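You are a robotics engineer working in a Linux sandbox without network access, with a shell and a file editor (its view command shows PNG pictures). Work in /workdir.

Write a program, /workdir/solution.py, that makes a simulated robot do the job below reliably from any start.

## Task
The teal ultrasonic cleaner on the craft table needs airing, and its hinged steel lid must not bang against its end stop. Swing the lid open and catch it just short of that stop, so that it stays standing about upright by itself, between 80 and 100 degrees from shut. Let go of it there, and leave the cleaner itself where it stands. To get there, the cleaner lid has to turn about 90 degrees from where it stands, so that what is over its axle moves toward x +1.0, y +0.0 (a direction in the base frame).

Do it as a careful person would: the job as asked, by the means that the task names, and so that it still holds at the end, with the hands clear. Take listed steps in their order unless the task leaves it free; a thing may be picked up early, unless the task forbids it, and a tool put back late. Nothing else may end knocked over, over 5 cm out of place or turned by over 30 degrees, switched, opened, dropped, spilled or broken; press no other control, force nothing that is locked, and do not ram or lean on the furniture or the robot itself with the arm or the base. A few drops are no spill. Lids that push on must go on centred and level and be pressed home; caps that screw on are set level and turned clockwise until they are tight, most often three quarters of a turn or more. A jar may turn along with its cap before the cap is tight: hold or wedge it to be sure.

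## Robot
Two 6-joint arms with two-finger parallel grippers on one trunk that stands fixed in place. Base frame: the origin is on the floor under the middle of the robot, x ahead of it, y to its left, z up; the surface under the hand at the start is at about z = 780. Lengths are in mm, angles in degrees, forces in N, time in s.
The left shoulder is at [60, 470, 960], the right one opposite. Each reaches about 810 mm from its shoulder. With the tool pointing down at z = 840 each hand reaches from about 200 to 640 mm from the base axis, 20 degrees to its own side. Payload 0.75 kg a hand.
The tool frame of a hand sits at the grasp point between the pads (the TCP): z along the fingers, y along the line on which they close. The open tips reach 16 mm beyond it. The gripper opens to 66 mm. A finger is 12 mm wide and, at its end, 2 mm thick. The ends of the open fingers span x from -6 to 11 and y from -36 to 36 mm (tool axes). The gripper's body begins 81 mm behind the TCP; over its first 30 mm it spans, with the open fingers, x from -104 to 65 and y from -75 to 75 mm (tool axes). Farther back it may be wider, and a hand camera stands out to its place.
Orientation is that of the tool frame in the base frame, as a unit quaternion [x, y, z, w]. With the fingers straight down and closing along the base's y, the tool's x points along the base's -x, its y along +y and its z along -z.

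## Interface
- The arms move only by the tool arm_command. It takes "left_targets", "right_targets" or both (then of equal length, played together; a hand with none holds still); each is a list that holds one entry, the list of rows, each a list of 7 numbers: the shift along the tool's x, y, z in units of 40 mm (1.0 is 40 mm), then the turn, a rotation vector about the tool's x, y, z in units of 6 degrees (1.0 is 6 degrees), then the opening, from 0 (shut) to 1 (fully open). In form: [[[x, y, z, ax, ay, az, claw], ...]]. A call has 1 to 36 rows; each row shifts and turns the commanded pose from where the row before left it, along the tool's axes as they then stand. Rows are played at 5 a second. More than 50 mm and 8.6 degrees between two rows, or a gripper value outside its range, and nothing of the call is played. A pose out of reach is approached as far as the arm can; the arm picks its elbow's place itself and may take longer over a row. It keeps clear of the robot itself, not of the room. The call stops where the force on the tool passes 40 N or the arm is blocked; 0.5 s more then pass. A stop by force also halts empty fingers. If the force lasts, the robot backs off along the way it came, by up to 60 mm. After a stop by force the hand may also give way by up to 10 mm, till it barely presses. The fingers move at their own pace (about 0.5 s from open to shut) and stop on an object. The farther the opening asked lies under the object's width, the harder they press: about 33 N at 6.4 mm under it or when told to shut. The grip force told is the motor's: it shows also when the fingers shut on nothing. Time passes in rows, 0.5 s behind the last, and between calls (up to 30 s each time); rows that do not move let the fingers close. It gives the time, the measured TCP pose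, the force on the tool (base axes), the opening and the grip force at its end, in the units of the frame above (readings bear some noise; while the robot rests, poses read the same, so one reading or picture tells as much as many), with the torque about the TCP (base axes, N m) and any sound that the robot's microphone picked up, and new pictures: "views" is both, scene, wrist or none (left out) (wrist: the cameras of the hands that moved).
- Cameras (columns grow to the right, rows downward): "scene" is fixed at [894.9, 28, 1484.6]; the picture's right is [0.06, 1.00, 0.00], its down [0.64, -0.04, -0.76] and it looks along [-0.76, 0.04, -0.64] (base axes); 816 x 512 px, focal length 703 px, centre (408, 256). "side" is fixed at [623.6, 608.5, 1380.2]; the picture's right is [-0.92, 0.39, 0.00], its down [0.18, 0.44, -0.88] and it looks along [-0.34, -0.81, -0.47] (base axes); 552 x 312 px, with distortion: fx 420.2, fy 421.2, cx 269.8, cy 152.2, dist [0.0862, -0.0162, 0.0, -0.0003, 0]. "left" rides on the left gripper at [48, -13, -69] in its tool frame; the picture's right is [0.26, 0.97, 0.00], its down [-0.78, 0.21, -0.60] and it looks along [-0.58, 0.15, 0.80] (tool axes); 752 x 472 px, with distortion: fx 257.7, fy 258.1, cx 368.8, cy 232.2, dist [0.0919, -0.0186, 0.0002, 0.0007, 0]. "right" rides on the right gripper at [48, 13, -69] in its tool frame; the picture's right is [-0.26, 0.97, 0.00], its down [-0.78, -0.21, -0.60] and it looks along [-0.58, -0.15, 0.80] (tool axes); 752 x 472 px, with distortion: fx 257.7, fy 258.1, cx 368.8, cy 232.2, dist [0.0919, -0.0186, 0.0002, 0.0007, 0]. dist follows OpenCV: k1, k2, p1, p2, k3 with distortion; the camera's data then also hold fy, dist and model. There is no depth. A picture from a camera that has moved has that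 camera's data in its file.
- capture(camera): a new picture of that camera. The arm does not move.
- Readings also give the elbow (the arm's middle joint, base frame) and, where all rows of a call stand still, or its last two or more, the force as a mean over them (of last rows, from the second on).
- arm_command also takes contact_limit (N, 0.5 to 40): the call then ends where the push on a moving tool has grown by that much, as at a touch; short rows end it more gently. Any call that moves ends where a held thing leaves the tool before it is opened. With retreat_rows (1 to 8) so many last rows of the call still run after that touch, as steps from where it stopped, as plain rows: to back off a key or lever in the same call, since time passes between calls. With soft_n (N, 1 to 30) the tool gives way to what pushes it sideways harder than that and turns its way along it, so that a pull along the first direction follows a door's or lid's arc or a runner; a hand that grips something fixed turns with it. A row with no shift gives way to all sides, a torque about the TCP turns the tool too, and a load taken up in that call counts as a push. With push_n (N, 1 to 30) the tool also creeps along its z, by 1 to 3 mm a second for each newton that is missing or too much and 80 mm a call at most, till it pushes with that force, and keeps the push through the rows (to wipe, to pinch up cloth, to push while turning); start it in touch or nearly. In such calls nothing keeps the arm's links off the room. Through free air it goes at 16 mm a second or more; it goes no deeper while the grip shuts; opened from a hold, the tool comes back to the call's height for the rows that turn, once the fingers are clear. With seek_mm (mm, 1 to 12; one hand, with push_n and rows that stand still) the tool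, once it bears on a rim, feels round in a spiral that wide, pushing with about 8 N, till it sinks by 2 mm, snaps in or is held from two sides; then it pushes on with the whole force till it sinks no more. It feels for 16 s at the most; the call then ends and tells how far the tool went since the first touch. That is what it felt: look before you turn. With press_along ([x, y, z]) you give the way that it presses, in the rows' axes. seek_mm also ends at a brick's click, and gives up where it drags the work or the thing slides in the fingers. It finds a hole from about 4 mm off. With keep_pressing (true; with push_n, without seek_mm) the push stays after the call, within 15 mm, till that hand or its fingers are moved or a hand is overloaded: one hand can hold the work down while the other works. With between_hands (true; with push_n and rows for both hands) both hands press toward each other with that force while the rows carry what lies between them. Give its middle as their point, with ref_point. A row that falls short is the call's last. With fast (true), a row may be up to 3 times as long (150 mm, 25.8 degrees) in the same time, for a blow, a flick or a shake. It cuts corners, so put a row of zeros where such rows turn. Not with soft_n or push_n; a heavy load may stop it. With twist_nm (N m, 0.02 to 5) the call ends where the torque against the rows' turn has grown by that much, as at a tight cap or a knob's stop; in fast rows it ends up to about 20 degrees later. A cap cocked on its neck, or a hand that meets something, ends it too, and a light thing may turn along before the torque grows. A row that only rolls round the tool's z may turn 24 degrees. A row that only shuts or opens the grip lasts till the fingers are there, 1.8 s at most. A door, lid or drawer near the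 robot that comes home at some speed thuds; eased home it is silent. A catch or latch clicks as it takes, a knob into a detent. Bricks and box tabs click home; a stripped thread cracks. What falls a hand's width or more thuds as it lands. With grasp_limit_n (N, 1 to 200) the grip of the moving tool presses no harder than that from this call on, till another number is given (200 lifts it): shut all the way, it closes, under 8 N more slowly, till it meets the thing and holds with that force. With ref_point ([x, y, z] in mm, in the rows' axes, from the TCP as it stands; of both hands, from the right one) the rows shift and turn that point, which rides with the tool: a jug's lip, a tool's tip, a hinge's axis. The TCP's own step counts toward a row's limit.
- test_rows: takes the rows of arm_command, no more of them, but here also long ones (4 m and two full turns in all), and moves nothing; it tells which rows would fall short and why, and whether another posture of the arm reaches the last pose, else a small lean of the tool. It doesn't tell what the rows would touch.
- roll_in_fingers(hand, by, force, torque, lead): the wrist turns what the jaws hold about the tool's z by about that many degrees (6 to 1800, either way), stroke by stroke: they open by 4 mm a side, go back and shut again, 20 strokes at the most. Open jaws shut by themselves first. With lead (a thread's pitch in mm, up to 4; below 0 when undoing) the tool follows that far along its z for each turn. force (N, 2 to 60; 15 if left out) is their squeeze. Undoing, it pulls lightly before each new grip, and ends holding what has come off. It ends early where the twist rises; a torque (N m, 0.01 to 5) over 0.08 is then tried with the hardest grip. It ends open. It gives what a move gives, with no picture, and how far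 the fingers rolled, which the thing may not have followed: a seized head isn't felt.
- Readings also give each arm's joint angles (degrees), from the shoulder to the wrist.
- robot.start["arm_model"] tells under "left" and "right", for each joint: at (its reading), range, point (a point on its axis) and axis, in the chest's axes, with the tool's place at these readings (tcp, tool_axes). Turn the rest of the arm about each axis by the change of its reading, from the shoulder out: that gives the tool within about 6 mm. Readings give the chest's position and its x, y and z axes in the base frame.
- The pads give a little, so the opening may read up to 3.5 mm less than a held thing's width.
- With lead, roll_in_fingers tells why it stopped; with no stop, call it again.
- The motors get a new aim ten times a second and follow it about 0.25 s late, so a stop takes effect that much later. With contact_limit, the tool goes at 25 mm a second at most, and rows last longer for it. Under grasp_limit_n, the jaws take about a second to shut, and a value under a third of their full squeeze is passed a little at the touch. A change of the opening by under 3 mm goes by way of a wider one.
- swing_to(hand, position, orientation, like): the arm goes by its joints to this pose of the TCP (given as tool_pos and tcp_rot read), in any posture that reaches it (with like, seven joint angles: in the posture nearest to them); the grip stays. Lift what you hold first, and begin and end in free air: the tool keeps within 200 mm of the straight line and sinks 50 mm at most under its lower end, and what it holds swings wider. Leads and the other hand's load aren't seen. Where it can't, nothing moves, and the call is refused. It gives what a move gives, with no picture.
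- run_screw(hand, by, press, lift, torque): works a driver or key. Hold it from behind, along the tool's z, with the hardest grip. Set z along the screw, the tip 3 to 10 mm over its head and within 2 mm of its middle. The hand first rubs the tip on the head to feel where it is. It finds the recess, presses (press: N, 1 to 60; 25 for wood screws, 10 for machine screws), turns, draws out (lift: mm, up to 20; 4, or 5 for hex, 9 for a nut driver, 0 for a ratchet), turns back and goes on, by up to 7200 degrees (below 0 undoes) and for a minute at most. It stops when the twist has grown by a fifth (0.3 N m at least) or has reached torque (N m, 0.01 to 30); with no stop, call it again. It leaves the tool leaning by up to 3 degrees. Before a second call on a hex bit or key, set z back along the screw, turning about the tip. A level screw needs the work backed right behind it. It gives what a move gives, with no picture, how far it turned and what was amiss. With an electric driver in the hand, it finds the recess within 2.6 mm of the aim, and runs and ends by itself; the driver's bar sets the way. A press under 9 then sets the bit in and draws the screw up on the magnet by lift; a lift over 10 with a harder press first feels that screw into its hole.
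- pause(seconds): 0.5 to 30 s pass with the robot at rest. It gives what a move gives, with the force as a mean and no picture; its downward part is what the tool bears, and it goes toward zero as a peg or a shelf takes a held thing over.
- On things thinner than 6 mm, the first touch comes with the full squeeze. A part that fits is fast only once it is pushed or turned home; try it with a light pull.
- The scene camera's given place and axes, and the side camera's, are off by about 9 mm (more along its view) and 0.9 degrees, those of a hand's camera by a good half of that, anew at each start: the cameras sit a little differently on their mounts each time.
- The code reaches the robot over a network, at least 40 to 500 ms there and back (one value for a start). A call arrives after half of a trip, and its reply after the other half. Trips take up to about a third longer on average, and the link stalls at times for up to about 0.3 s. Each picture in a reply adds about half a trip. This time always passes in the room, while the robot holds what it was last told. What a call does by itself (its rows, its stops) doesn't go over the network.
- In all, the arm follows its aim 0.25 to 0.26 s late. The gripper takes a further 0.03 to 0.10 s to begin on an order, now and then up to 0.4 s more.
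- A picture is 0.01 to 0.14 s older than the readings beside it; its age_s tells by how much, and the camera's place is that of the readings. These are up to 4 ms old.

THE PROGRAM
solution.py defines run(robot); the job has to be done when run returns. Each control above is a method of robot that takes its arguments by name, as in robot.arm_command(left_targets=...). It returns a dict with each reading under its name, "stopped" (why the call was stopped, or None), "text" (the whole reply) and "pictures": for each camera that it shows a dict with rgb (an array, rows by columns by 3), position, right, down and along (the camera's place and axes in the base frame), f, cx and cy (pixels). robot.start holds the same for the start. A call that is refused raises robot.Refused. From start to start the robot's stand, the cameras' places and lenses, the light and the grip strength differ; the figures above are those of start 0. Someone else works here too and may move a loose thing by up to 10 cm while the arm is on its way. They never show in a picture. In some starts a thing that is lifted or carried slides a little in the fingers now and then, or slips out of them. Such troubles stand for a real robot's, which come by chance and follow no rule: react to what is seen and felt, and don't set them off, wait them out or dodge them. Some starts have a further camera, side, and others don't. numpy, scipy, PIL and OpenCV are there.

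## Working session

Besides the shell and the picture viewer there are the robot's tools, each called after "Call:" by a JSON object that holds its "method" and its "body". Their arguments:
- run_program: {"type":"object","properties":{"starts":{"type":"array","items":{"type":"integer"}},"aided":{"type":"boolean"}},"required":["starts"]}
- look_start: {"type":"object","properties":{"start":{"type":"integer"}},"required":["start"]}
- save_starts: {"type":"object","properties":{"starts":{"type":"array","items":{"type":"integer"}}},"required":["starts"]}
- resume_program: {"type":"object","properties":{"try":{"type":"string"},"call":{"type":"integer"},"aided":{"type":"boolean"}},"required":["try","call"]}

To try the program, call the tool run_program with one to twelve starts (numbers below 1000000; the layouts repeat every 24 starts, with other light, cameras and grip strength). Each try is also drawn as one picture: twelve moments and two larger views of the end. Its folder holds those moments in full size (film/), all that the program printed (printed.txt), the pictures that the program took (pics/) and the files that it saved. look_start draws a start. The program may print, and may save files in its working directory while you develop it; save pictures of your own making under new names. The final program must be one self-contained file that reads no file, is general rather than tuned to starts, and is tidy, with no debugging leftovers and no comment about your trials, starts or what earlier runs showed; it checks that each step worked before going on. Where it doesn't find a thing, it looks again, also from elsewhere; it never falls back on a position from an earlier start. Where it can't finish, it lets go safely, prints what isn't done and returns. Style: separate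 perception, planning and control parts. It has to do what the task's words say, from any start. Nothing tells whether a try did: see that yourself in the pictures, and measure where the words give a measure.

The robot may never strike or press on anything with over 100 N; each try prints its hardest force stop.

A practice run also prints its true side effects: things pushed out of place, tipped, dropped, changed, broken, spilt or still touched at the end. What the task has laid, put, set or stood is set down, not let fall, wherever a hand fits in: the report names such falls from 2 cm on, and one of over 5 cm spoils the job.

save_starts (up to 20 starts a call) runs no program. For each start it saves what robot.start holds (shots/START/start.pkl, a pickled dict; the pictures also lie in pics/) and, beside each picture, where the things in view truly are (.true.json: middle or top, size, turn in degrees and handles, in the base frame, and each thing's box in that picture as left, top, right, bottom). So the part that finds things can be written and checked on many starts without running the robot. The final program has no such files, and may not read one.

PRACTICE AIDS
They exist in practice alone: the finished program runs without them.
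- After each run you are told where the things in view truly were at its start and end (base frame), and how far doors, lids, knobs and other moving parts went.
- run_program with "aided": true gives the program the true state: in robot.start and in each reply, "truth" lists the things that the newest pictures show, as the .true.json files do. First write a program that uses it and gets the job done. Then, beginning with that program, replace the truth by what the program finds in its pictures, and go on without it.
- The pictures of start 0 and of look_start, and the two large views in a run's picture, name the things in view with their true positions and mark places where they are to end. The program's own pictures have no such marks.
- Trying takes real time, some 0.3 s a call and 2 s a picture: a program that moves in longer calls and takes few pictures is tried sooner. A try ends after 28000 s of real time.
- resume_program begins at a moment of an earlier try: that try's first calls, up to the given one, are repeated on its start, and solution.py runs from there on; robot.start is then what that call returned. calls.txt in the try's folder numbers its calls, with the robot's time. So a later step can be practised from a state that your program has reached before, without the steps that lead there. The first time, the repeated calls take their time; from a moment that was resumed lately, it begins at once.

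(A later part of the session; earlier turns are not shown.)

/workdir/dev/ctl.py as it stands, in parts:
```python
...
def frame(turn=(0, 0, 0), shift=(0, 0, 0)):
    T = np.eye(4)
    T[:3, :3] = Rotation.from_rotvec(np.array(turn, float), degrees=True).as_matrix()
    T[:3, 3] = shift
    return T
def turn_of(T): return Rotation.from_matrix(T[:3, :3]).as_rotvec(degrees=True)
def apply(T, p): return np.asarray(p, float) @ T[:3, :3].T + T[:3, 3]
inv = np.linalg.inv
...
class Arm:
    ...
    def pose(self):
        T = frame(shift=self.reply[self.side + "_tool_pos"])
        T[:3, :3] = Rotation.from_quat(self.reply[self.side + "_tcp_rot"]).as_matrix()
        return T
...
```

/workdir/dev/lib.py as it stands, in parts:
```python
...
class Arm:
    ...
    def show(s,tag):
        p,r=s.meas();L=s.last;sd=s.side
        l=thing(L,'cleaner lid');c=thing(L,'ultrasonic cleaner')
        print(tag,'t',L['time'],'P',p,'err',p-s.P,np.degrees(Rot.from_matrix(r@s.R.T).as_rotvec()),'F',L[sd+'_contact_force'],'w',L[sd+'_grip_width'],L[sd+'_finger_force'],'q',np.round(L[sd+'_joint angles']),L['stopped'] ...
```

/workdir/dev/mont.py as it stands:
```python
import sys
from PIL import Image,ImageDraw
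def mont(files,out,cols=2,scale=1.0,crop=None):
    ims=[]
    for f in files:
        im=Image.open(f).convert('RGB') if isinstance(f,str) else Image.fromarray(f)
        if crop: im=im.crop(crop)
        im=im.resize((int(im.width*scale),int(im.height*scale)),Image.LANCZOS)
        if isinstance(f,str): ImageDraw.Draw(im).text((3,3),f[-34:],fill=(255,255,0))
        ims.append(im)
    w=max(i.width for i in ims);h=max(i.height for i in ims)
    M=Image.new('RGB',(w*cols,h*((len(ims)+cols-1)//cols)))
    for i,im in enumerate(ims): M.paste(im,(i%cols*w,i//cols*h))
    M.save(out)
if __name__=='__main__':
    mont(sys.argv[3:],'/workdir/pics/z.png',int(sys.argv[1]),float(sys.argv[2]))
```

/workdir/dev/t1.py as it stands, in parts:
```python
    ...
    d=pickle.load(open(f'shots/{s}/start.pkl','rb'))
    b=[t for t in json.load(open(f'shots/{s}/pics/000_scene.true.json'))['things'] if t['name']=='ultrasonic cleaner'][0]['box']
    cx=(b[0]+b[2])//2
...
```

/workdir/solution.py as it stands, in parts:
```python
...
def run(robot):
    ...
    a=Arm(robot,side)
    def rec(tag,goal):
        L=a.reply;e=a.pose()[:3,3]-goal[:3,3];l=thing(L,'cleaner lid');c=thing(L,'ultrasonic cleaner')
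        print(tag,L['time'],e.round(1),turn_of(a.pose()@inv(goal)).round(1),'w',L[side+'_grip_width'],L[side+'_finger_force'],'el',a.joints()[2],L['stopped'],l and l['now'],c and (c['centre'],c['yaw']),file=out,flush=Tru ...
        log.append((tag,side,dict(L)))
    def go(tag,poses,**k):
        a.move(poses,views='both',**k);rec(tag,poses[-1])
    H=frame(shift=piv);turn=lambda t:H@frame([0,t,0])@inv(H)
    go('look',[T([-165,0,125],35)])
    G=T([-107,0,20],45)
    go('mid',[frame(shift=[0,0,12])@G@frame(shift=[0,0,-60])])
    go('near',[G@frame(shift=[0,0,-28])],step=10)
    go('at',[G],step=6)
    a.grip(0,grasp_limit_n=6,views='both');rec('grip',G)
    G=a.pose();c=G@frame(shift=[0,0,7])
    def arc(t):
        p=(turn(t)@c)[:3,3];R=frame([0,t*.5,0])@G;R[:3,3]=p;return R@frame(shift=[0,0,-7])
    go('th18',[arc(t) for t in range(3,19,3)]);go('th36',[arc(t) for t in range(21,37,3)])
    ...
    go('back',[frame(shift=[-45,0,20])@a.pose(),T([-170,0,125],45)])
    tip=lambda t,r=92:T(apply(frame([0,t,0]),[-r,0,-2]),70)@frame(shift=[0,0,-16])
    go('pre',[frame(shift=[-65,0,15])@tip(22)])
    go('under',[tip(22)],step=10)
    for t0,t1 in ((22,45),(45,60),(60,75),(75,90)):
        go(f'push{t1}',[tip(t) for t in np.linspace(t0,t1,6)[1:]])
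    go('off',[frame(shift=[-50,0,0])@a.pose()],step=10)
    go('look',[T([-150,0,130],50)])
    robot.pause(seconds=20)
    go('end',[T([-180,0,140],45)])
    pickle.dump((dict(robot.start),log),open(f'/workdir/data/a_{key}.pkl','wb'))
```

View /workdir/pics/z.png

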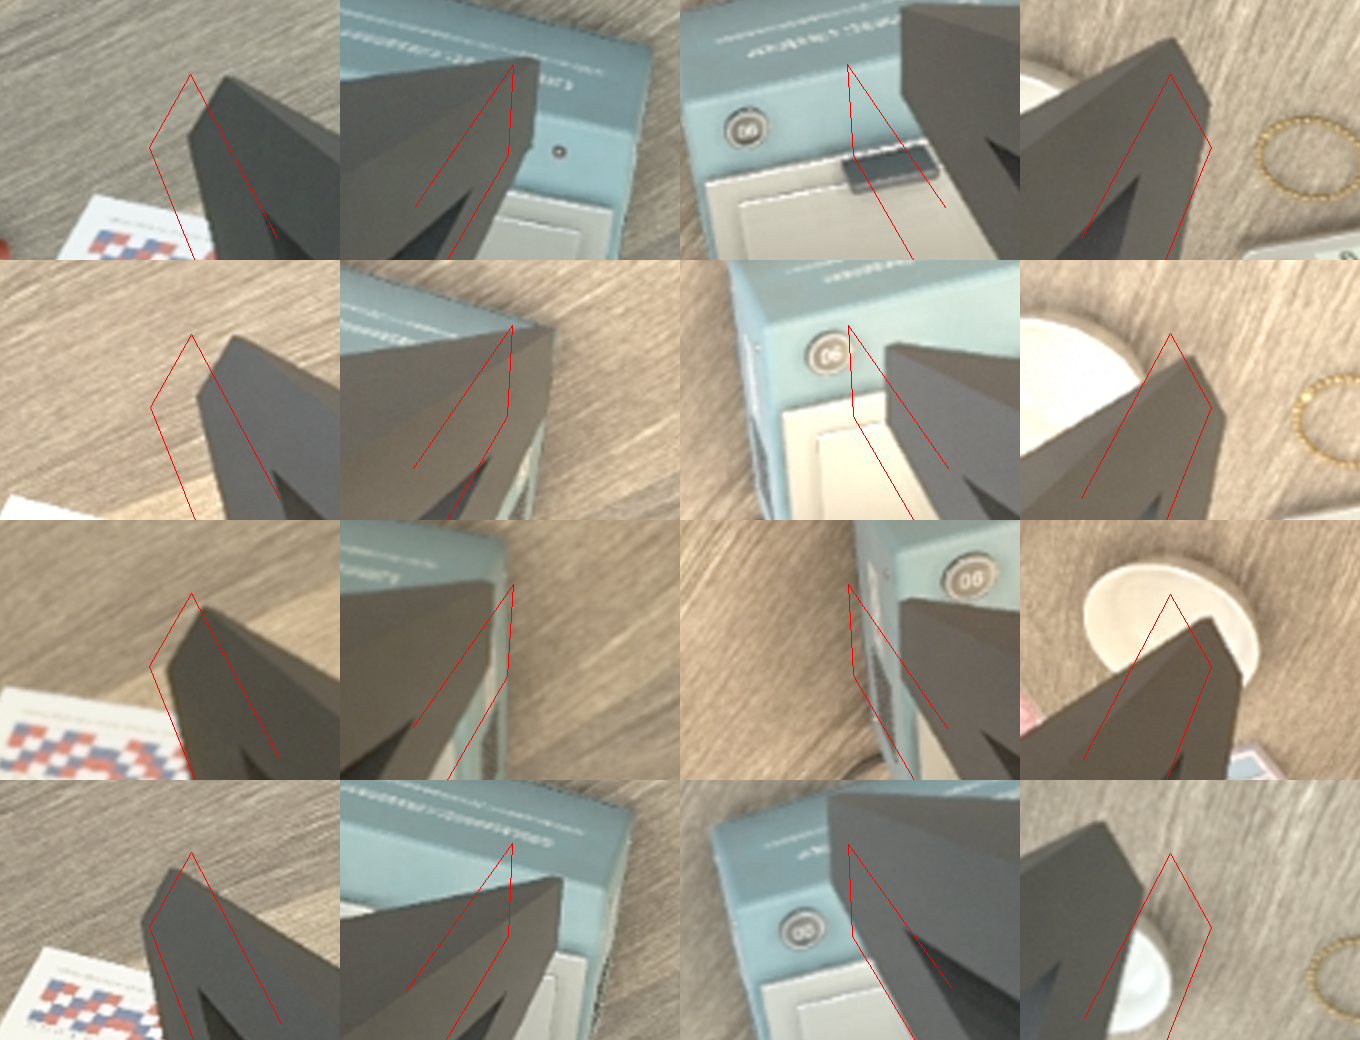

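```bash
cd /workdir; cat > dev/per.py <<'E'
import numpy as np, cv2
from ctl import frame, apply, inv, turn_of, Rotation
from dataclasses import dataclass

G = dict(front=-139.5, back=0., half=74., top=-4., foot=-95., r=3., lid_len=112., lid_half=70., lid_top=1.5, lid_under=-1.,
         tab_x=-102., tab_t=3.5, tab_half=16., tab_top=23., tab_r=1.5, key_x=-124., key_y=-50., key_r=9.5, key_z=-2.5,
         led_x=-124., led1=37., led2=51., led_r=3.,
         f_near=6., f_far=-6., f_tip=16., f_k1=0., f_k2=0., f_k3=.35, f_thick=1.)

TEAL, NOT_TEAL, DARK, ANY = (1, 0), (-1, 0), (0, -0.3), (0, 0)

def unit(v): return v / np.linalg.norm(v, axis=-1, keepdims=True)

class View:
    def __init__(self, picture):
        self.pose = frame(shift=picture["position"])
        self.pose[:3, :3] = Rotation.from_matrix(np.transpose([picture[k] for k in ("right", "down", "along")])).as_matrix()
        self.focal = np.array([picture["f"], picture.get("fy", picture["f"])])
        self.centre = np.array([picture["cx"], picture["cy"]])
        self.dist = picture.get("dist", np.zeros(5))
        self.rgb = picture["rgb"]
        self.size = np.array(self.rgb.shape[1::-1])
        r, g, b = np.log(cv2.GaussianBlur(self.rgb.astype(np.float32), (0, 0), 0.8) + 12).transpose(2, 0, 1)
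        self.maps = np.dstack([(g + b) / 2 - r, (r + g + b) / 3])
    def project(self, p):
        x, y = np.moveaxis(p[..., :2] / np.maximum(p[..., 2:], 1), -1, 0)
        k1, k2, p1, p2, k3 = self.dist
        r2 = np.minimum(x * x + y * y, 3)
        gain = 1 + r2 * (k1 + r2 * (k2 + r2 * k3))
        return self.centre + self.focal * np.stack([x * gain + 2 * p1 * x * y + p2 * (r2 + 2 * x * x), y * gain + 2 * p2 * x * y + p1 * (r2 + 2 * y * y)], -1)
    def shows(self, uv, margin=4):
        return np.all((uv > margin) & (uv < self.size - 1 - margin), axis=-1)
    def sample(self, uv):
        return cv2.remap(self.maps, uv.astype(np.float32), None, cv2.INTER_LINEAR, borderMode=cv2.BORDER_REPLICATE)

@dataclass
class Outline:
    points: np.ndarray
    along: np.ndarray
    out: np.ndarray
    look: np.ndarray
    part: np.ndarray
    def __getitem__(self, keep): return Outline(*(a[keep] for a in vars(self).values()))
    def moved(self, T): return Outline(apply(T, self.points), self.along @ T[:3, :3].T, self.out @ T[:3, :3].T, self.look, self.part)
    @staticmethod
    def of(points, along, out, look, part):
        n = len(points)
        return Outline(points, np.broadcast_to(along, (n, 3)), np.broadcast_to(out, (n, 3)), np.tile(np.array(look, float), (n, 1)), np.full(n, part))
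    @staticmethod
    def join(parts): return Outline(*map(np.concatenate, zip(*(vars(p).values() for p in parts))))

class Box:
    def __init__(self, low, high, radius, counts, look, part):
        self.low, self.high, self.radius, self.counts, self.look, self.part = np.array(low, float), np.array(high, float), radius, counts, look, part
    def outline(self, eye):
        middle, half = (self.low + self.high) / 2, (self.high - self.low) / 2 - self.radius
        edges = []
        for k, along in enumerate(np.eye(3)):
            for a, b in ((1, 1), (1, -1), (-1, 1), (-1, -1)):
                corner = np.roll([0, a, b], k)
                base = middle + corner * half
                out = unit(np.cross(along, base - eye))
                out = out * np.sign(out @ corner)
                if np.all(out * corner >= 0) and self.counts[k]:
                    steps = (np.arange(self.counts[k]) + 0.5) / self.counts[k] * 2 - 1
                    edges.append(Outline.of(base + self.radius * out + np.outer(steps * half[k], along), along, out, self.look, self.part))
        return Outline.join(edges)
    def crossed(self, eye, points, reach=0.995):
        ray = points - eye + 1e-9
        a, b = (self.low + self.radius * .3 - eye) / ray, (self.high - self.radius * .3 - eye) / ray
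        enter, leave = np.minimum(a, b).max(1), np.maximum(a, b).min(1)
        return (enter < leave) & (enter < reach) & (leave > 0)

def disc(middle, radius, count, look, part, eye=None):
    a = np.arange(count) * 2 * np.pi / count
    R = np.eye(3)
    if eye is not None:
        z = unit(eye - middle); x = unit(np.cross([0, 1, 0], z)); R = np.array([x, np.cross(z, x), z])
    out, along = np.c_[np.cos(a), np.sin(a), 0 * a] @ R, np.c_[-np.sin(a), np.cos(a), 0 * a] @ R
    return Outline.of(middle + radius * out, along, out, look, part)

def cleaner_outline(eye, angle, g=G):
    body = Box([g['front'], -g['half'], g['foot']], [g['back'], g['half'], g['top']], g['r'], (24, 24, 14), TEAL, 'body')
    lid = Box([-g['lid_len'], -g['lid_half'], g['lid_under']], [0, g['lid_half'], g['lid_top']], 0.5, (20, 24, 0), ANY, 'lid')
    tab = Box([g['tab_x'] - g['tab_t'], -g['tab_half'], g['lid_top']], [g['tab_x'] + g['tab_t'], g['tab_half'], g['tab_top']], g['tab_r'], (2, 12, 8), DARK, 'tab')
    swing = frame([0, angle, 0])
    lid_eye = apply(inv(swing), eye)
    fixed = Outline.join([body.outline(eye), disc(np.array([g['key_x'], g['key_y'], g['key_z']]), g['key_r'], 16, NOT_TEAL, 'key'),
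                          *(disc(np.array([g['led_x'], y, g['top'] + 1]), g['led_r'], 6, DARK, 'lamp', eye) for y in (g['led1'], g['led2']))])
    o = Outline.join([fixed, lid.outline(lid_eye).moved(swing), tab.outline(lid_eye).moved(swing)])
    on_lid, is_ = apply(inv(swing), o.points), lambda name: o.part == name
    hidden = (body.crossed(eye, o.points) & ~is_('body') & ~is_('lamp')) | (lid.crossed(lid_eye, on_lid) & ~is_('lid')) | (tab.crossed(lid_eye, on_lid) & ~is_('tab'))
    hidden |= is_('tab') & (on_lid[:, 2] < g['lid_top'] + 2)
    if angle < 5:
        o.look[is_('lid') & body.crossed(eye, o.points, 3)] = NOT_TEAL
    o.hidden = hidden
    return Outline(o.points, o.along, o.out, o.look, o.part), ~hidden

def finger_outline(opening, g=G):
    s, edges = np.linspace(1, 24, 16)[:, None], []
    for side in (1, -1):
        y = side * opening / 2
        near, far = np.array([g['f_near'], y + side * g['f_thick'], g['f_tip']]), np.array([g['f_far'], y, g['f_tip']])
        back, pad = np.array([g['f_k2'], side * g['f_k3'], -1]), np.array([-g['f_k1'], 0, -1])
        edges += [Outline.of(np.linspace([g['f_near'], y, g['f_tip']], far, 14)[2:-2], [1, 0, 0], [0, -side, 1], DARK, 'tip'),
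                  Outline.of(near + s * back, back, [1, side, 0], DARK, 'back'), Outline.of(far + s * pad, pad, [-1, -side, 0], DARK, 'pad')]
    return Outline.join(edges)

def in_picture(view, o):
    uv = view.project(o.points)
    t = unit(view.project(o.points + 0.1 * o.along) - uv + 1e-9)
    n = t[:, ::-1] * [1, -1]
    return uv, n * np.sign(np.sum(n * (view.project(o.points + 0.1 * o.out) - uv), 1))[:, None]

def contrast(step, look):
    return np.where(look.any(-1), np.sum(step * look, -1), np.hypot(step[..., 0], 0.3 * step[..., 1]) * 0.7)

def match(view, o, reach):
    uv, normal = in_picture(view, o)
    s = np.arange(-reach - 3, reach + 4)
    where = uv[:, None] + s[:, None] * normal[:, None]
    p = view.sample(where)
    step = (p[:, :-4] + p[:, 1:-3] - p[:, 3:-1] - p[:, 4:]) / 2
    c = contrast(step, o.look[:, None]) * view.shows(where[:, 2:-2], 2)
    s = s[2:-2]
    peak = (c[:, 1:-1] >= c[:, :-2]) & (c[:, 1:-1] > c[:, 2:])
    best = 1 + np.argmax(peak * c[:, 1:-1] * np.exp(-(s[1:-1] / reach) ** 2), 1)
    i = np.arange(len(uv))
    a, b, d = c[i, best - 1], c[i, best], c[i, best + 1]
    offset = s[best] + np.clip((a - d) / np.minimum(2 * (a - 2 * b + d), -1e-6), -0.5, 0.5)
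    weight = np.clip(b / 0.08, 0, 1) * peak[i, best - 1] * view.shows(uv)
    return uv, normal, offset, weight

def fit(view, place, x, spread, reaches, prior=None):
    """place(x) -> (outline in camera axes, visible); same sample ids for nearby x are needed"""
    prior = x.copy() if prior is None else prior
    for reach in reaches:
        o, move = place(x)
        uv, normal, offset, weight = match(view, o, reach)
        J = np.transpose([np.sum((view.project(move(x + d)) - uv) * normal, 1) / 0.01 for d in np.eye(len(x)) * 0.01])
        dx = np.zeros(len(x))
        for scale in np.geomspace(reach, max(1, reach / 6), 5):
            w = weight / (1 + ((offset - J @ dx) / scale) ** 2) ** 2 / max(2, scale) ** 2
            dx = np.linalg.solve(J.T @ (w[:, None] * J) + np.diag(spread ** -2.), J.T @ (w * offset) + (prior - x) / spread ** 2)
        x = x + dx
    o = place(x)[0]
    uv, normal, offset, weight = match(view, o, 3)
    return x, o, weight * (np.abs(offset) < 1.6), (uv, normal, offset, weight)

def search(view, o, moves, gap):
    uv0, normal = in_picture(view, o)
    uv = view.project(np.einsum('mij,nj->mni', moves[:, :3, :3], o.points) + moves[:, None, :3, 3])
    step = view.sample(uv - gap * normal) - view.sample(uv + gap * normal)
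    return np.sum(np.clip(contrast(step, o.look), -0.05, 0.2) * view.shows(uv, gap), 1)

def grid(*axes): return np.stack(np.meshgrid(*axes), -1).reshape(-1, len(axes))

def calibrate(view, mount, opening, g=G):
    fingers = finger_outline(opening, g)
    to_cam = lambda x: frame(x[3:]) @ inv(mount) @ frame(shift=x[:3])
    steps = np.arange(-12, 12.1, 1.5)
    shifts = grid(steps, steps, steps)
    moves = np.tile(np.eye(4), (len(shifts), 1, 1)); moves[:, :3, 3] = shifts @ mount[:3, :3]
    score = search(view, fingers.moved(inv(mount)), moves, 3)
    x = np.r_[shifts[np.argmax(score)], 0, 0, 0]
    x, o, hit, m = fit(view, lambda x: (fingers.moved(to_cam(x)), lambda y: apply(to_cam(y), fingers.points)), x, np.array([5, 5, 5, .3, .3, .3]), (6, 4, 3, 3), np.zeros(6))
    return inv(to_cam(x)), x, o, hit, m

def draw(view, o, hit, scale=1):
    im = cv2.resize((255 * (view.rgb / 255.) ** .7).astype(np.uint8), None, fx=scale, fy=scale, interpolation=cv2.INTER_CUBIC)
    for p, h in zip(view.project(o.points), hit):
        if np.abs(p).max() < 3000: cv2.circle(im, tuple(np.round((p + .5) * scale - .5).astype(int)), 1, (0, 255, 0) if h > .5 else (255, 0, 0), -1)
    return im

def nominal_mount(side):
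    s = 1 if side == 'right' else -1
    T = frame(shift=[48, 13 * s, -69])
    T[:3, :3] = Rotation.from_matrix(np.transpose([[-.257 * s, .966, 0], [-.776, -.206 * s, -.597], [-.577, -.153 * s, .802]])).as_matrix()
    return T
E
cat > dev/t3.py <<'E'
import sys,pickle;sys.path.insert(0,'dev')
from mont import mont
from per import *
from scipy.optimize import least_squares
np.set_printoptions(precision=2,suppress=True,linewidth=170)
def toolT(d,side):
    T=frame(shift=d[side+'_tool_pos']);T[:3,:3]=Rotation.from_quat(d[side+'_tcp_rot']).as_matrix();return T
V=[];Ms={'left':[],'right':[]}
for s in range(40):
    d=pickle.load(open(f'shots/{s}/start.pkl','rb'))
    for side in ('left','right'):
        v=View(d['pictures'][side]);V.append((v,side,s));Ms[side].append(inv(toolT(d,side))@v.pose)
M={k:np.median(v,0) for k,v in Ms.items()}
for k in M: M[k][:3,:3]=Rotation.from_matrix(M[k][:3,:3]).as_matrix()
print(np.round(M['right'],4).tolist())
names=['f_near','f_far','f_tip','f_k1','f_k2','f_k3','f_thick']
g=dict(G)
for it in range(5):
    R=[calibrate(v,M[side],66,g) for v,side,s in V]
    X=np.array([r[1]*[1,1 if side=='right' else -1,1,1,1,1] for r,(v,side,s) in zip(R,V)])
    print('hit',np.sort([r[3].mean() for r in R])[[0,1,2,5,40]],'mean',X.mean(0),'sd',X.std(0))
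    H=np.zeros((7,7));b=np.zeros(7)
    for r,(v,side,s) in zip(R,V):
        uv,n,off,w=r[4];x=r[1]
        def f(x,g): return np.sum((v.project(apply(frame(x[3:])@inv(M[side])@frame(shift=x[:3]),finger_outline(66,g).points))-uv)*n,1)
        Jx=np.array([f(x+d,g)/.01 for d in np.eye(6)*.01]).T
        Jg=np.array([f(x,{**g,k:g[k]+.001})/.001 for k in names]).T
        w=w/(1+off**2);P=np.diag(np.array([3,3,3,.3,.3,.3])**-2.)
        A=Jx.T@(w[:,None]*Jx)+P;B=Jx.T@(w[:,None]*Jg);bx=Jx.T@(w*off)-P@x
        H+=Jg.T@(w[:,None]*Jg)-B.T@np.linalg.solve(A,B);b+=Jg.T@(w*off)-B.T@np.linalg.solve(A,bx)
    dg=np.linalg.solve(H+np.eye(7)*.01,b)
    for k,dv in zip(names,dg): g[k]+=dv
    print({k:round(float(g[k]),3) for k in names})
order=np.argsort([r[3].mean() for r in R])
mont([draw(V[i][0],R[i][2],R[i][3])[110:330,150:620] for i in list(order[:5])+[order[40]]],'pics/z.png',3,1)
E
python3 dev/t3.py
```

```text
[[-0.2561, -0.7756, -0.5769, 48.0399], [0.9666, -0.2052, -0.1533, 12.8284], [0.0005, -0.5969, 0.8023, -68.8994], [0.0, 0.0, 0.0, 1.0]]
hit [0.32 0.36 0.41 0.53 0.6 ] mean [2.98 0.12 0.32 0.03 0.   0.01] sd [4.49 2.67 5.11 0.02 0.02 0.06]
{'f_near': 8.95, 'f_far': -2.32, 'f_tip': 16.406, 'f_k1': 0.073, 'f_k2': 0.08, 'f_k3': 0.23, 'f_thick': 1.054}
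hit [0.36 0.46 0.56 0.56 0.67] mean [ 0.01  0.2  -0.01 -0.01  0.01  0.02] sd [4.43 2.66 5.07 0.03 0.02 0.11]
{'f_near': 9.034, 'f_far': -1.929, 'f_tip': 16.542, 'f_k1': 0.115, 'f_k2': 0.118, 'f_k3': 0.169, 'f_thick': 0.959}
hit [0.38 0.5  0.5  0.6  0.71] mean [-0.11  0.3  -0.16 -0.03  0.01  0.01] sd [4.45 2.66 5.02 0.02 0.03 0.16]
{'f_near': 9.052, 'f_far': -1.735, 'f_tip': 16.571, 'f_k1': 0.143, 'f_k2': 0.143, 'f_k3': 0.124, 'f_thick': 0.833}
hit [0.41 0.49 0.56 0.6  0.74] mean [-0.12  0.35 -0.21 -0.03  0.    0.  ] sd [4.44 2.67 5.03 0.02 0.04 0.17]
{'f_near': 9.092, 'f_far': -1.6, 'f_tip': 16.568, 'f_k1': 0.161, 'f_k2': 0.16, 'f_k3': 0.089, 'f_thick': 0.713}
hit [0.42 0.5  0.58 0.61 0.74] mean [-0.09  0.39 -0.29 -0.02  0.    0.01] sd [4.47 2.65 5.11 0.02 0.04 0.18]
{'f_near': 9.15, 'f_far': -1.485, 'f_tip': 16.485, 'f_k1': 0.172, 'f_k2': 0.171, 'f_k3': 0.066, 'f_thick': 0.612}
```

View /workdir/pics/z.png

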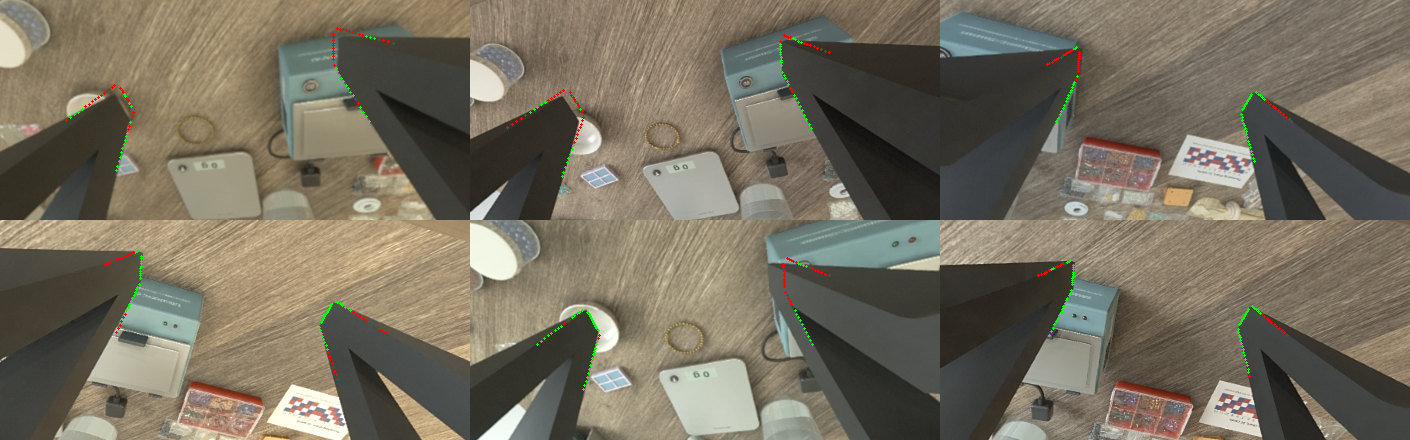

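```bash
cd /workdir; python3 - <<'E'
import re
s=open('dev/per.py').read()
s=s.replace("f_near=6., f_far=-6., f_tip=16., f_k1=0., f_k2=0., f_k3=.35, f_thick=1.","f_near=9., f_far=-2., f_tip=16., f_k1=0.18, f_k2=0.18, f_k3=.3, f_thick=1.")
s=s.replace("steps = np.arange(-12, 12.1, 1.5)\n    shifts = grid(steps, steps, steps)","steps = np.arange(-10, 10.1, 1.)\n    shifts = grid(steps, steps, np.arange(-21, 22, 2.)) @ mount[:3, :3].T")
open('dev/per.py','w').write(s)
s=open('dev/t3.py').read()
s=s.replace("uv,n,off,w=r[4];x=r[1]","uv,n,off,w=match(v,r[2],8 if it<4 else 3);x=r[1]").replace("w=w/(1+off**2)","w=w/(1+(off/(4 if it<4 else 1))**2)").replace("range(5)","range(8)")
s=s.replace("order=np","Y=np.array([r[1][:3]@M[side][:3,:3] for r,(v,side,s) in zip(R,V)]);print(Y.std(0),Y.min(0),Y.max(0))\norder=np")
open('dev/t3.py','w').write(s)
E
python3 dev/t3.py | tail -7
```

```text
hit [0.83 0.88 0.89 0.9  0.96] mean [ 0.01  0.34 -0.09 -0.05  0.    0.03] sd [4.33 2.67 5.34 0.04 0.03 0.34]
{'f_near': 9.148, 'f_far': -1.458, 'f_tip': 16.487, 'f_k1': 0.178, 'f_k2': 0.23, 'f_k3': 0.353, 'f_thick': -1.513}
hit [0.83 0.87 0.89 0.9  0.96] mean [ 0.01  0.33 -0.09 -0.05  0.    0.03] sd [4.33 2.67 5.34 0.04 0.03 0.33]
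{'f_near': 9.145, 'f_far': -1.454, 'f_tip': 16.486, 'f_k1': 0.178, 'f_k2': 0.23, 'f_k3': 0.353, 'f_thick': -1.501}
hit [0.83 0.87 0.89 0.9  0.96] mean [ 0.01  0.33 -0.09 -0.05 -0.    0.03] sd [4.33 2.67 5.34 0.04 0.03 0.33]
{'f_near': 9.143, 'f_far': -1.452, 'f_tip': 16.486, 'f_k1': 0.178, 'f_k2': 0.23, 'f_k3': 0.353, 'f_thick': -1.494}
[2.65 2.52 6.38] [ -5.43  -6.06 -17.89] [ 7.14  5.07 12.2 ]
```

View /workdir/pics/z.png

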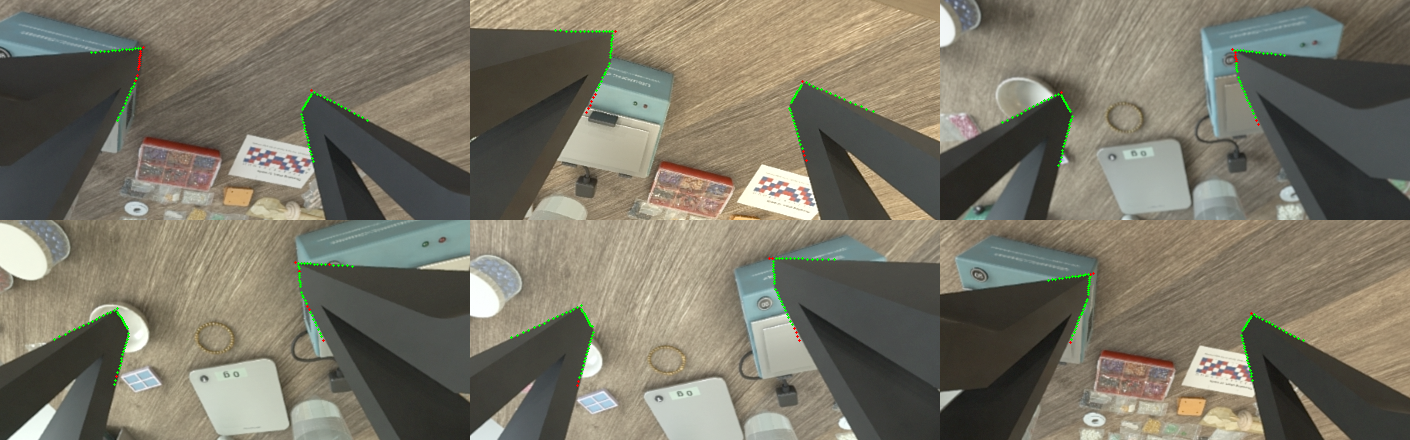

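```bash
cd /workdir; python3 - <<'E'
s=open('dev/per.py').read()
s=s.replace("f_near=9., f_far=-2., f_tip=16., f_k1=0.18, f_k2=0.18, f_k3=.3, f_thick=1.","f_near=9.1, f_far=-1.5, f_tip=16.5, f_k1=0.178, f_k2=0.23, f_k3=.33, f_thick=0.")
s=s.replace("np.linspace(1, 24, 16)","np.linspace(2, 24, 16)")
s+='''
def behind_fingers(view, uv, mount, opening):
    mask = np.zeros(view.size[::-1], np.uint8)
    s = np.array([0, 15, 30, 45, 60])[:, None]
    for side in (1, -1):
        y = side * opening / 2
        pts = np.r_[[G['f_near'], y, G['f_tip']] + s * [G['f_k2'], side * .4, -1], [G['f_far'], y, G['f_tip']] + s * [-G['f_k1'], 0, -1]]
        cv2.fillConvexPoly(mask, cv2.convexHull(view.project(apply(inv(mount), pts)).astype(np.int32)), 1)
    mask = cv2.dilate(mask, np.ones((11, 11)))
    u, v = np.clip(uv, 0, view.size - 1).astype(int).T
    return mask[v, u] > 0

def placer(view, T0, g=G, mount=None, opening=66, only=None):
    def place(x):
        T = T0 @ frame(x[3:6], x[:3])
        o, vis = cleaner_outline(inv(T)[:3, 3], x[6], g)
        uv = view.project(apply(T, o.points))
        vis &= view.shows(uv)
        if mount is not None: vis &= ~behind_fingers(view, uv, mount, opening)
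        if only: vis &= np.isin(o.part, only)
        place.vis = vis
        o = o[vis]
        on = np.isin(o.part, ('lid', 'tab'))[:, None]
        return o.moved(T), lambda y: apply(T0 @ frame(y[3:6], y[:3]), np.where(on, apply(frame([0, y[6] - x[6], 0]), o.points), o.points))
    return place

def coarse(view, T0, angle, shifts, yaws=(0,), gap=4, **k):
    o = placer(view, T0, **k)(np.r_[np.zeros(6), angle])[0]
    o = o[o.look.any(1)].moved(inv(T0))
    mid = np.array([-70., 0, 0])
    turns = [frame([0, 0, y], mid) @ frame(shift=-mid) for y in yaws]
    moves = np.array([T for T in turns for _ in shifts]); moves[:, :3, 3] += np.tile(shifts, (len(yaws), 1))
    score = search(view, o.moved(T0), T0 @ moves @ inv(T0), gap)
    return T0 @ moves[np.argmax(score)]
'''
open('dev/per.py','w').write(s)
E
cat > dev/t4.py <<'E'
import sys,pickle,json,glob;sys.path.insert(0,'dev')
from mont import mont
from per import *
np.set_printoptions(precision=2,suppress=True,linewidth=170)
S=[]
for s in range(40):
    d=pickle.load(open(f'shots/{s}/start.pkl','rb'))
    piv=json.load(open(f'shots/{s}/pics/000_scene.true.json'))['things'][0]['pivot']
    v=View(d['pictures']['scene']);S.append(dict(v=v,Tt=inv(v.pose)@frame(shift=piv),ang=0,k={},sp=np.array([9,9,9,1,1,1,.01])))
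for f in sorted(glob.glob('data/a_*.pkl')):
    st,log=pickle.load(open(f,'rb'));piv=st['truth'][0]['pivot']
    side=log[0][1];mount=calibrate(View(log[0][2]['pictures'][side]),nominal_mount(side),66)[0]
    for tag,side,L in log:
        ang=[t for t in L['truth'] if t['name']=='cleaner lid'][0]['now']
        if tag in('look','mid','near','back','pre','end'):
            v=View(L['pictures'][side]);S.append(dict(v=v,Tt=inv(v.pose@inv(nominal_mount(side))@mount)@frame(shift=piv),ang=ang,k=dict(mount=mount),sp=np.array([30,30,30,5,5,5,.01])))
for s in S:
    a=np.arange(-30,31,5.);s['T']=coarse(s['v'],s['Tt'],s['ang'],grid(a,a,a) if s['k'] else grid(a,a,[0]),**s['k'])
names=[k for k in G if not k.startswith('f_') and k not in('key_z',)]
g=dict(G)
for it in range(7):
    H=np.zeros((len(names),)*2);b=np.zeros(len(names));hits=[]
    for s in S:
        v=s['v'];pl=placer(v,s['Tt'],g,**s['k']);D=inv(s['Tt'])@s['T']
        x,o,hit,m=fit(v,pl,np.r_[D[:3,3],turn_of(D),s['ang']],s['sp'],(12,8,5,4) if it<2 else (4,),np.r_[np.zeros(6),s['ang']])
        s['T']=T=s['Tt']@frame(x[3:6],x[:3]);s['o']=o;s['hit']=hit;s['x']=x;hits.append(hit.mean())
        o,mv=pl(x);vis=pl.vis;uv,n,off,w=match(v,o,10 if it<3 else 4);w=w/(1+(off/(3 if it<3 else 1))**2)
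        Jx=np.array([np.sum((v.project(mv(x+d))-uv)*n,1)/.01 for d in np.eye(7)*.01]).T
        def jg(k):
            p=cleaner_outline(inv(T)[:3,3],x[6],{**g,k:g[k]+.001})[0].points
            return np.sum((v.project(apply(T,p[vis]))-uv)*n,1)/.001
        Jg=np.array([jg(k) for k in names]).T
        P=np.diag(s['sp']**-2.)*4
        A=Jx.T@(w[:,None]*Jx)+P;B=Jx.T@(w[:,None]*Jg);bx=Jx.T@(w*off)-P@np.r_[x[:6],0]
        H+=Jg.T@(w[:,None]*Jg)-B.T@np.linalg.solve(A,B);b+=Jg.T@(w*off)-B.T@np.linalg.solve(A,bx)
    P=np.eye(len(names))*.3
    for k in('half','top','key_x','key_y','tab_x'): P[names.index(k),names.index(k)]=1e4
    dg=np.linalg.solve(H+P,b+P@np.array([G[k]-g[k] for k in names]))
    for k,dv in zip(names,dg): g[k]+=dv
    g['r']=max(g['r'],.5);g['tab_r']=np.clip(g['tab_r'],.3,g['tab_t']-.3)
    print(np.round(np.sort(hits)[[0,3,20]],2),{k:round(float(g[k]),1) for k in names})
X=np.array([s['x'] for s in S[:40]]);print(X.mean(0),X.std(0))
def crop(s):
    im=draw(s['v'],s['o'],s['hit'],2);c=s['v'].project(s['o'].points).mean(0)*2
    x0=int(np.clip(c[0]-350,0,im.shape[1]-700));y0=int(np.clip(c[1]-200,0,im.shape[0]-400));return im[y0:y0+400,x0:x0+700]
mont([crop(S[i]) for i in (3,13,40,42,44,46)],'pics/z.png',2,1)
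E
python3 dev/t4.py | tail -3
```

```text
[0.2  0.59 0.87] {'front': -139.0, 'back': 0.7, 'half': 74.0, 'top': -4.0, 'foot': -95.0, 'r': 1.1, 'lid_len': 106.5, 'lid_half': 69.9, 'lid_top': -1.2, 'lid_under': -2.2, 'tab_x': -102.0, 'tab_t': 1.0, 'tab_half': 15.7, 'tab_top': 21.8, 'tab_r': 0.7, 'key_x': -124.0, 'key_y': -50.0, 'key_r': 8.8, 'led_x': -124.2, 'led1': 32.6, 'led2': 45.6, 'led_r': 2.2}
[0.2  0.59 0.88] {'front': -139.0, 'back': 0.6, 'half': 74.0, 'top': -4.0, 'foot': -95.0, 'r': 1.0, 'lid_len': 106.7, 'lid_half': 69.9, 'lid_top': -1.4, 'lid_under': -2.1, 'tab_x': -102.0, 'tab_t': 1.1, 'tab_half': 15.7, 'tab_top': 21.9, 'tab_r': 0.8, 'key_x': -124.0, 'key_y': -50.0, 'key_r': 8.8, 'led_x': -124.2, 'led1': 32.6, 'led2': 45.5, 'led_r': 2.2}
[-5.1   1.02 -1.59  0.01 -0.67 -0.01 -0.  ] [10.97  8.62  8.69  0.58  0.47  0.47  0.  ]
```

View /workdir/pics/z.png

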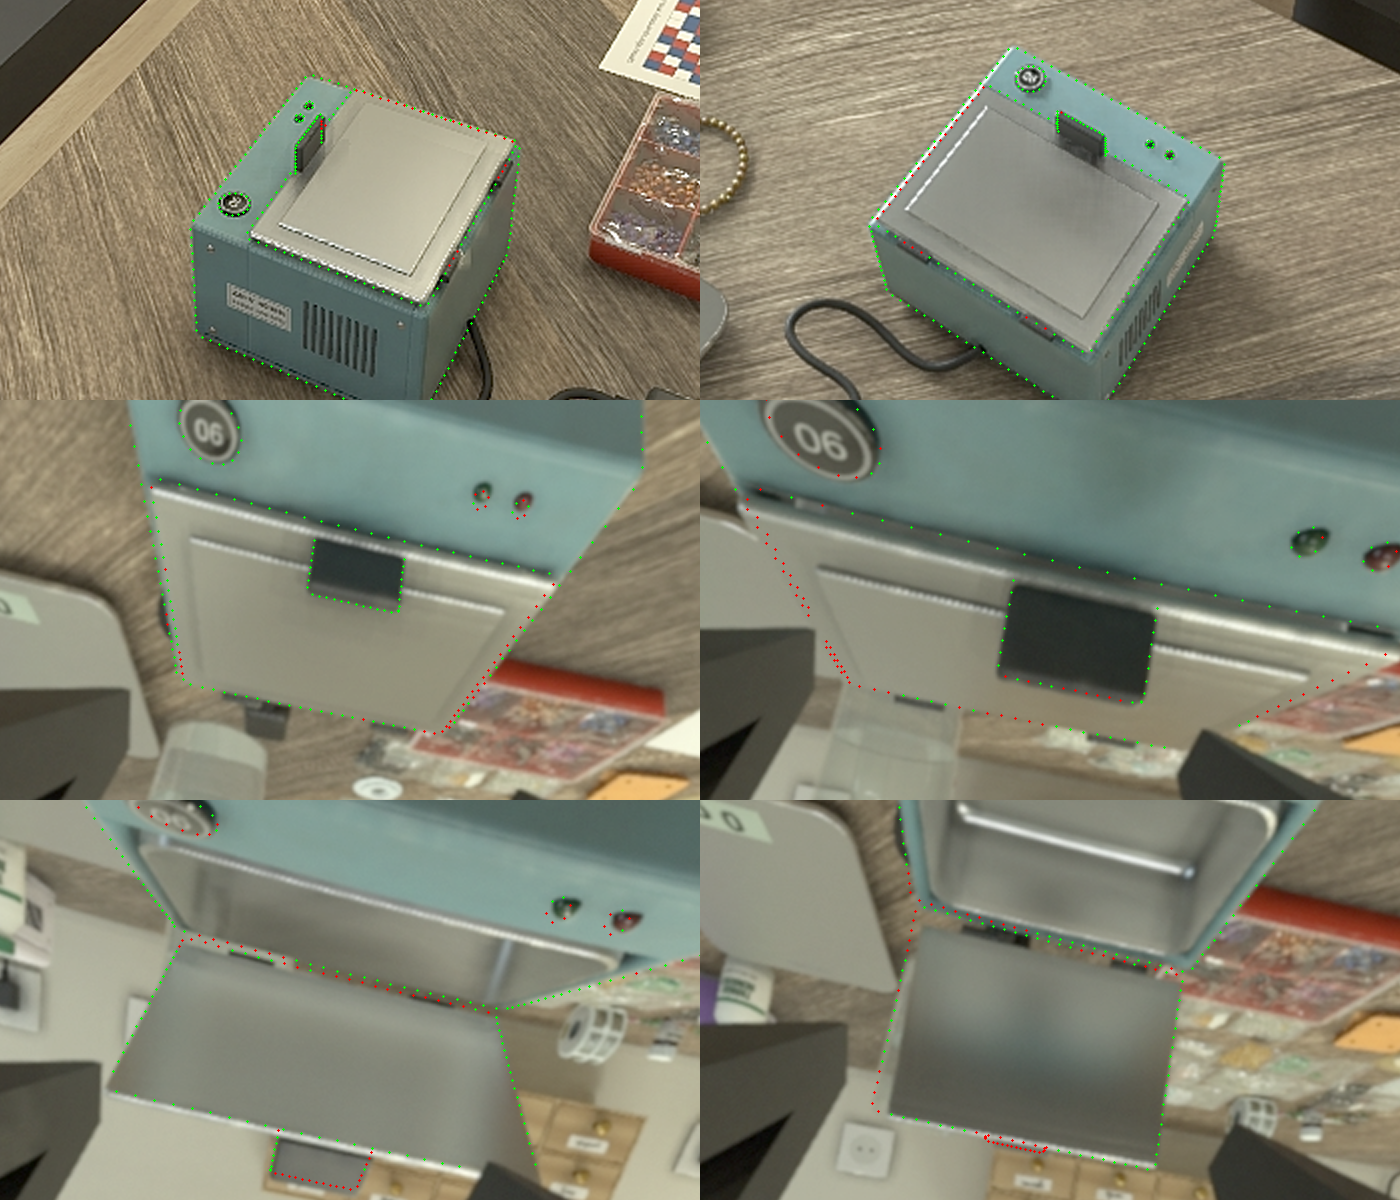

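```bash
cd /workdir; cp solution.py dev/aided1.py; python3 - <<'E'
s=open('solution.py').read()
s=s.replace("data/a_","data/b_")
s=s.replace("    go('look',[T([-165,0,125],35)])\n","""    def survey(tag):
        b=o
        for i,(p,tilt,yaw) in enumerate((([-130,-170,90],40,70),([-85,-130,50],45,85),([-80,-115,20],50,88),([-60,-150,80],35,90),([-150,-170,110],35,50))):
            b.move([frame(shift=piv+np.array(p)*[1,-s,1])@frame([0,0,-s*yaw])@frame([0,180-tilt,0])],views='wrist')
            log.append((f'side{tag}{i}',b.side,dict(b.reply)))
        b.move([frame([0,180,0],[230,s*300,1100])])
    a.move([frame([0,180,0],[230,-s*300,1100])])
    survey('shut')
    go('look0',[T([-230,0,110],30)])
    go('look1',[T([-190,0,100],25)])
    go('look2',[T([-150,0,70],25)])
    go('look',[T([-165,0,125],35)])
""")
s=s.replace("G=T([-107,0,20],45)","G=T([-107,-s*-8,22],45)").replace("r=92","r=82").replace("    robot.pause(seconds=20)\n","")
s=s.replace("    pickle.dump","    go('end2',[T([-210,0,120],35)])\n    a.move([frame([0,180,0],[230,-s*300,1100])]);survey('open')\n    pickle.dump")
open('solution.py','w').write(s)
E
sed -i 's/-s\*-8/-8/' solution.py; grep -n "G=T" solution.py
```

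```text
32:    G=T([-107,-8,22],45)
```

Call:
{"method": "run_program", "body": {"starts": [3], "aided": true}}

```text
start 3: the program ran to its end; ended at 89 s after 37 calls; force stops 0; side effects: none; picture: runs/007_start3/film.png
truly, at the start (base frame, mm): cleaner lid middle [469.0, 50.0, 879.0], turned to -0.0 degrees (shut 0.0, open 105.0); cleaner start key middle [401.0, 0.0, 875.0], slid to -0.0 (shut 0.0, open 2.0); ultrasonic cleaner middle [456.0, 50.0, 827.0], turned -90.0 degrees; blue bead jar lid middle [300.0, -360.0, 837.0], turned -90.0 degrees; blue bead jar middle [300.0, -360.0, 810.0], turned -90.0 degrees; brass bead bangle middle [525.0, -180.0, 783.0], turned -90.0 degrees; bead dish middle [450.0, -320.0, 796.0], turned -90.0 degrees; ultrasonic cleaner cord middle [567.0, -5.0, 800.0]; red bead jar lid middle [320.0, -480.0, 837.0], turned -90.0 degrees
truly, at the end (base frame, mm): cleaner lid middle [469.0, 47.0, 879.0], turned to -0.0 degrees (shut 0.0, open 105.0); blue bead jar lid middle [300.0, -360.0, 837.0], turned -90.0 degrees; blue bead jar middle [300.0, -360.0, 810.0], turned -90.0 degrees; red bead jar lid middle [320.0, -480.0, 837.0], turned -90.0 degrees; red bead jar middle [320.0, -480.0, 810.0], turned -90.0 degrees; bead dish middle [450.0, -320.0, 796.0], turned -90.0 degrees; cleaner start key middle [403.0, -5.0, 875.0], slid to -0.0 (shut 0.0, open 2.0); ultrasonic cleaner middle [456.0, 47.0, 827.0], turned -88.0 degrees; teaspoon middle [350.0, -570.0, 787.0], turned 0.0 degrees
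truly, parts that move: cleaner lid turns from 0 (shut) to 105 (open) degrees: -0 at the start, -0 to -0 on the way, -0 at the end; cleaner start key slides from 0 (shut) to 2 (open) mm: -0 at the start, -0 to -0 on the way, -0 at the end; bead scale tare button slides from 0 (shut) to 2 (open) mm: -0 at the start, -0 to -0 on the way, -0 at the end; bead box lid turns from 0 (shut) to 170 (open) degrees: -0 at the start, -0 to -0 on the way, -0 at the end
```

```bash
cd /workdir; cut -c1-130 data/b_*.txt | grep -v push; python3 -c "
import sys,pickle,glob;sys.path.insert(0,'dev')
from mont import mont
st,log=pickle.load(open('data/b_6725.pkl','rb'))
mont([[L['pictures'][side]['rgb'] for tag,side,L in log if tag==t][0] for t in ('sideshut1','sideshut2','sideopen1','sideopen3','look0','end2')],'pics/z.png',2,1,(0,0,752,330))
"
```

```text
look0 22.3 [-0.7 -0.9 -1.9] [ 0.1 -0.3  0.3] w 65.9 0.0 el 84.7 None -0.0 ([456.0, 50.0, 827.0], -90.0)
look1 23.9 [-1.3 -0.9 -1.5] [0.2 0.5 0. ] w 65.9 0.1 el 78.7 None -0.0 ([456.0, 50.0, 827.0], -90.0)
look2 25.8 [ 0.   1.4 -0.5] [ 0.4 -0.1 -0.3] w 65.9 0.0 el 77.3 None -0.0 ([456.0, 50.0, 827.0], -90.0)
look 27.7 [-1.4  2.1 -4.4] [0.5 0.2 0.4] w 65.9 0.1 el 79.3 None -0.0 ([456.0, 50.0, 827.0], -90.0)
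mid 29.4 [-0.6  0.4  0.3] [0.1 0.2 0.3] w 65.9 0.1 el 85.6 None -0.0 ([456.0, 50.0, 827.0], -90.0)
near 31.6 [ 0.7  1.3 -1.9] [ 0.3  0.1 -0. ] w 65.9 0.0 el 86.0 None -0.0 ([456.0, 50.0, 827.0], -90.0)
at 33.9 [-3.6 -3.6  9.3] [-1.  -0.3  0.2] w 65.9 0.5 el 83.9 None -0.0 ([456.0, 49.0, 828.0], -90.0)
grip 40.5 [-2.7 -4.8 10.4] [-1.2 -0.6  0.1] w 62.2 4.0 el 83.7 None -0.0 ([456.0, 47.0, 828.0], -88.0)
th18 43.1 [ 2.9  0.2 -4.5] [0.3 0.3 0. ] w 40.8 0.1 el 73.2 None -0.0 ([456.0, 47.0, 827.0], -88.0)
th36 45.5 [ 3.   0.8 -6.6] [0.3 0.2 0.3] w 0.0 6.8 el 57.5 None -0.0 ([456.0, 47.0, 827.0], -88.0)
open 47.8 [ 2.9  0.7 -7.1] [0.2 0.7 0.2] w 66.1 0.1 el 57.1 None -0.0 ([456.0, 47.0, 827.0], -88.0)
back 50.1 [ 1.6 -0.7 -3.3] [-0.  -0.  -0.3] w 66.1 0.1 el 85.4 None -0.0 ([456.0, 47.0, 827.0], -88.0)
pre 52.2 [0.4 0.9 0.5] [ 0.2  0.1 -0.3] w 66.1 0.1 el 98.8 None -0.0 ([456.0, 47.0, 827.0], -88.0)
under 54.8 [-0.1 -2.2  0.8] [ 0.2 -0.  -0.4] w 66.1 0.1 el 92.3 None -0.0 ([456.0, 47.0, 827.0], -88.0)
off 66.1 [-1.8  2.  -3.7] [ 0.3  0.  -0.1] w 66.1 0.1 el 88.8 None -0.0 ([456.0, 47.0, 827.0], -88.0)
look 68.1 [-0.3 -0.5  3.4] [ 0.2 -0.4 -0.3] w 66.1 0.0 el 84.9 None -0.0 ([456.0, 47.0, 827.0], -88.0)
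end 69.7 [ 0.  -0.3  1. ] [-0.1  0.1  0.2] w 66.1 0.0 el 83.9 None -0.0 ([456.0, 47.0, 827.0], -88.0)
end2 71.4 [ 0.3  2.  -1.9] [ 0.3 -0.3  0.2] w 66.1 0.0 el 84.7 None -0.0 ([456.0, 47.0, 827.0], -88.0)
```

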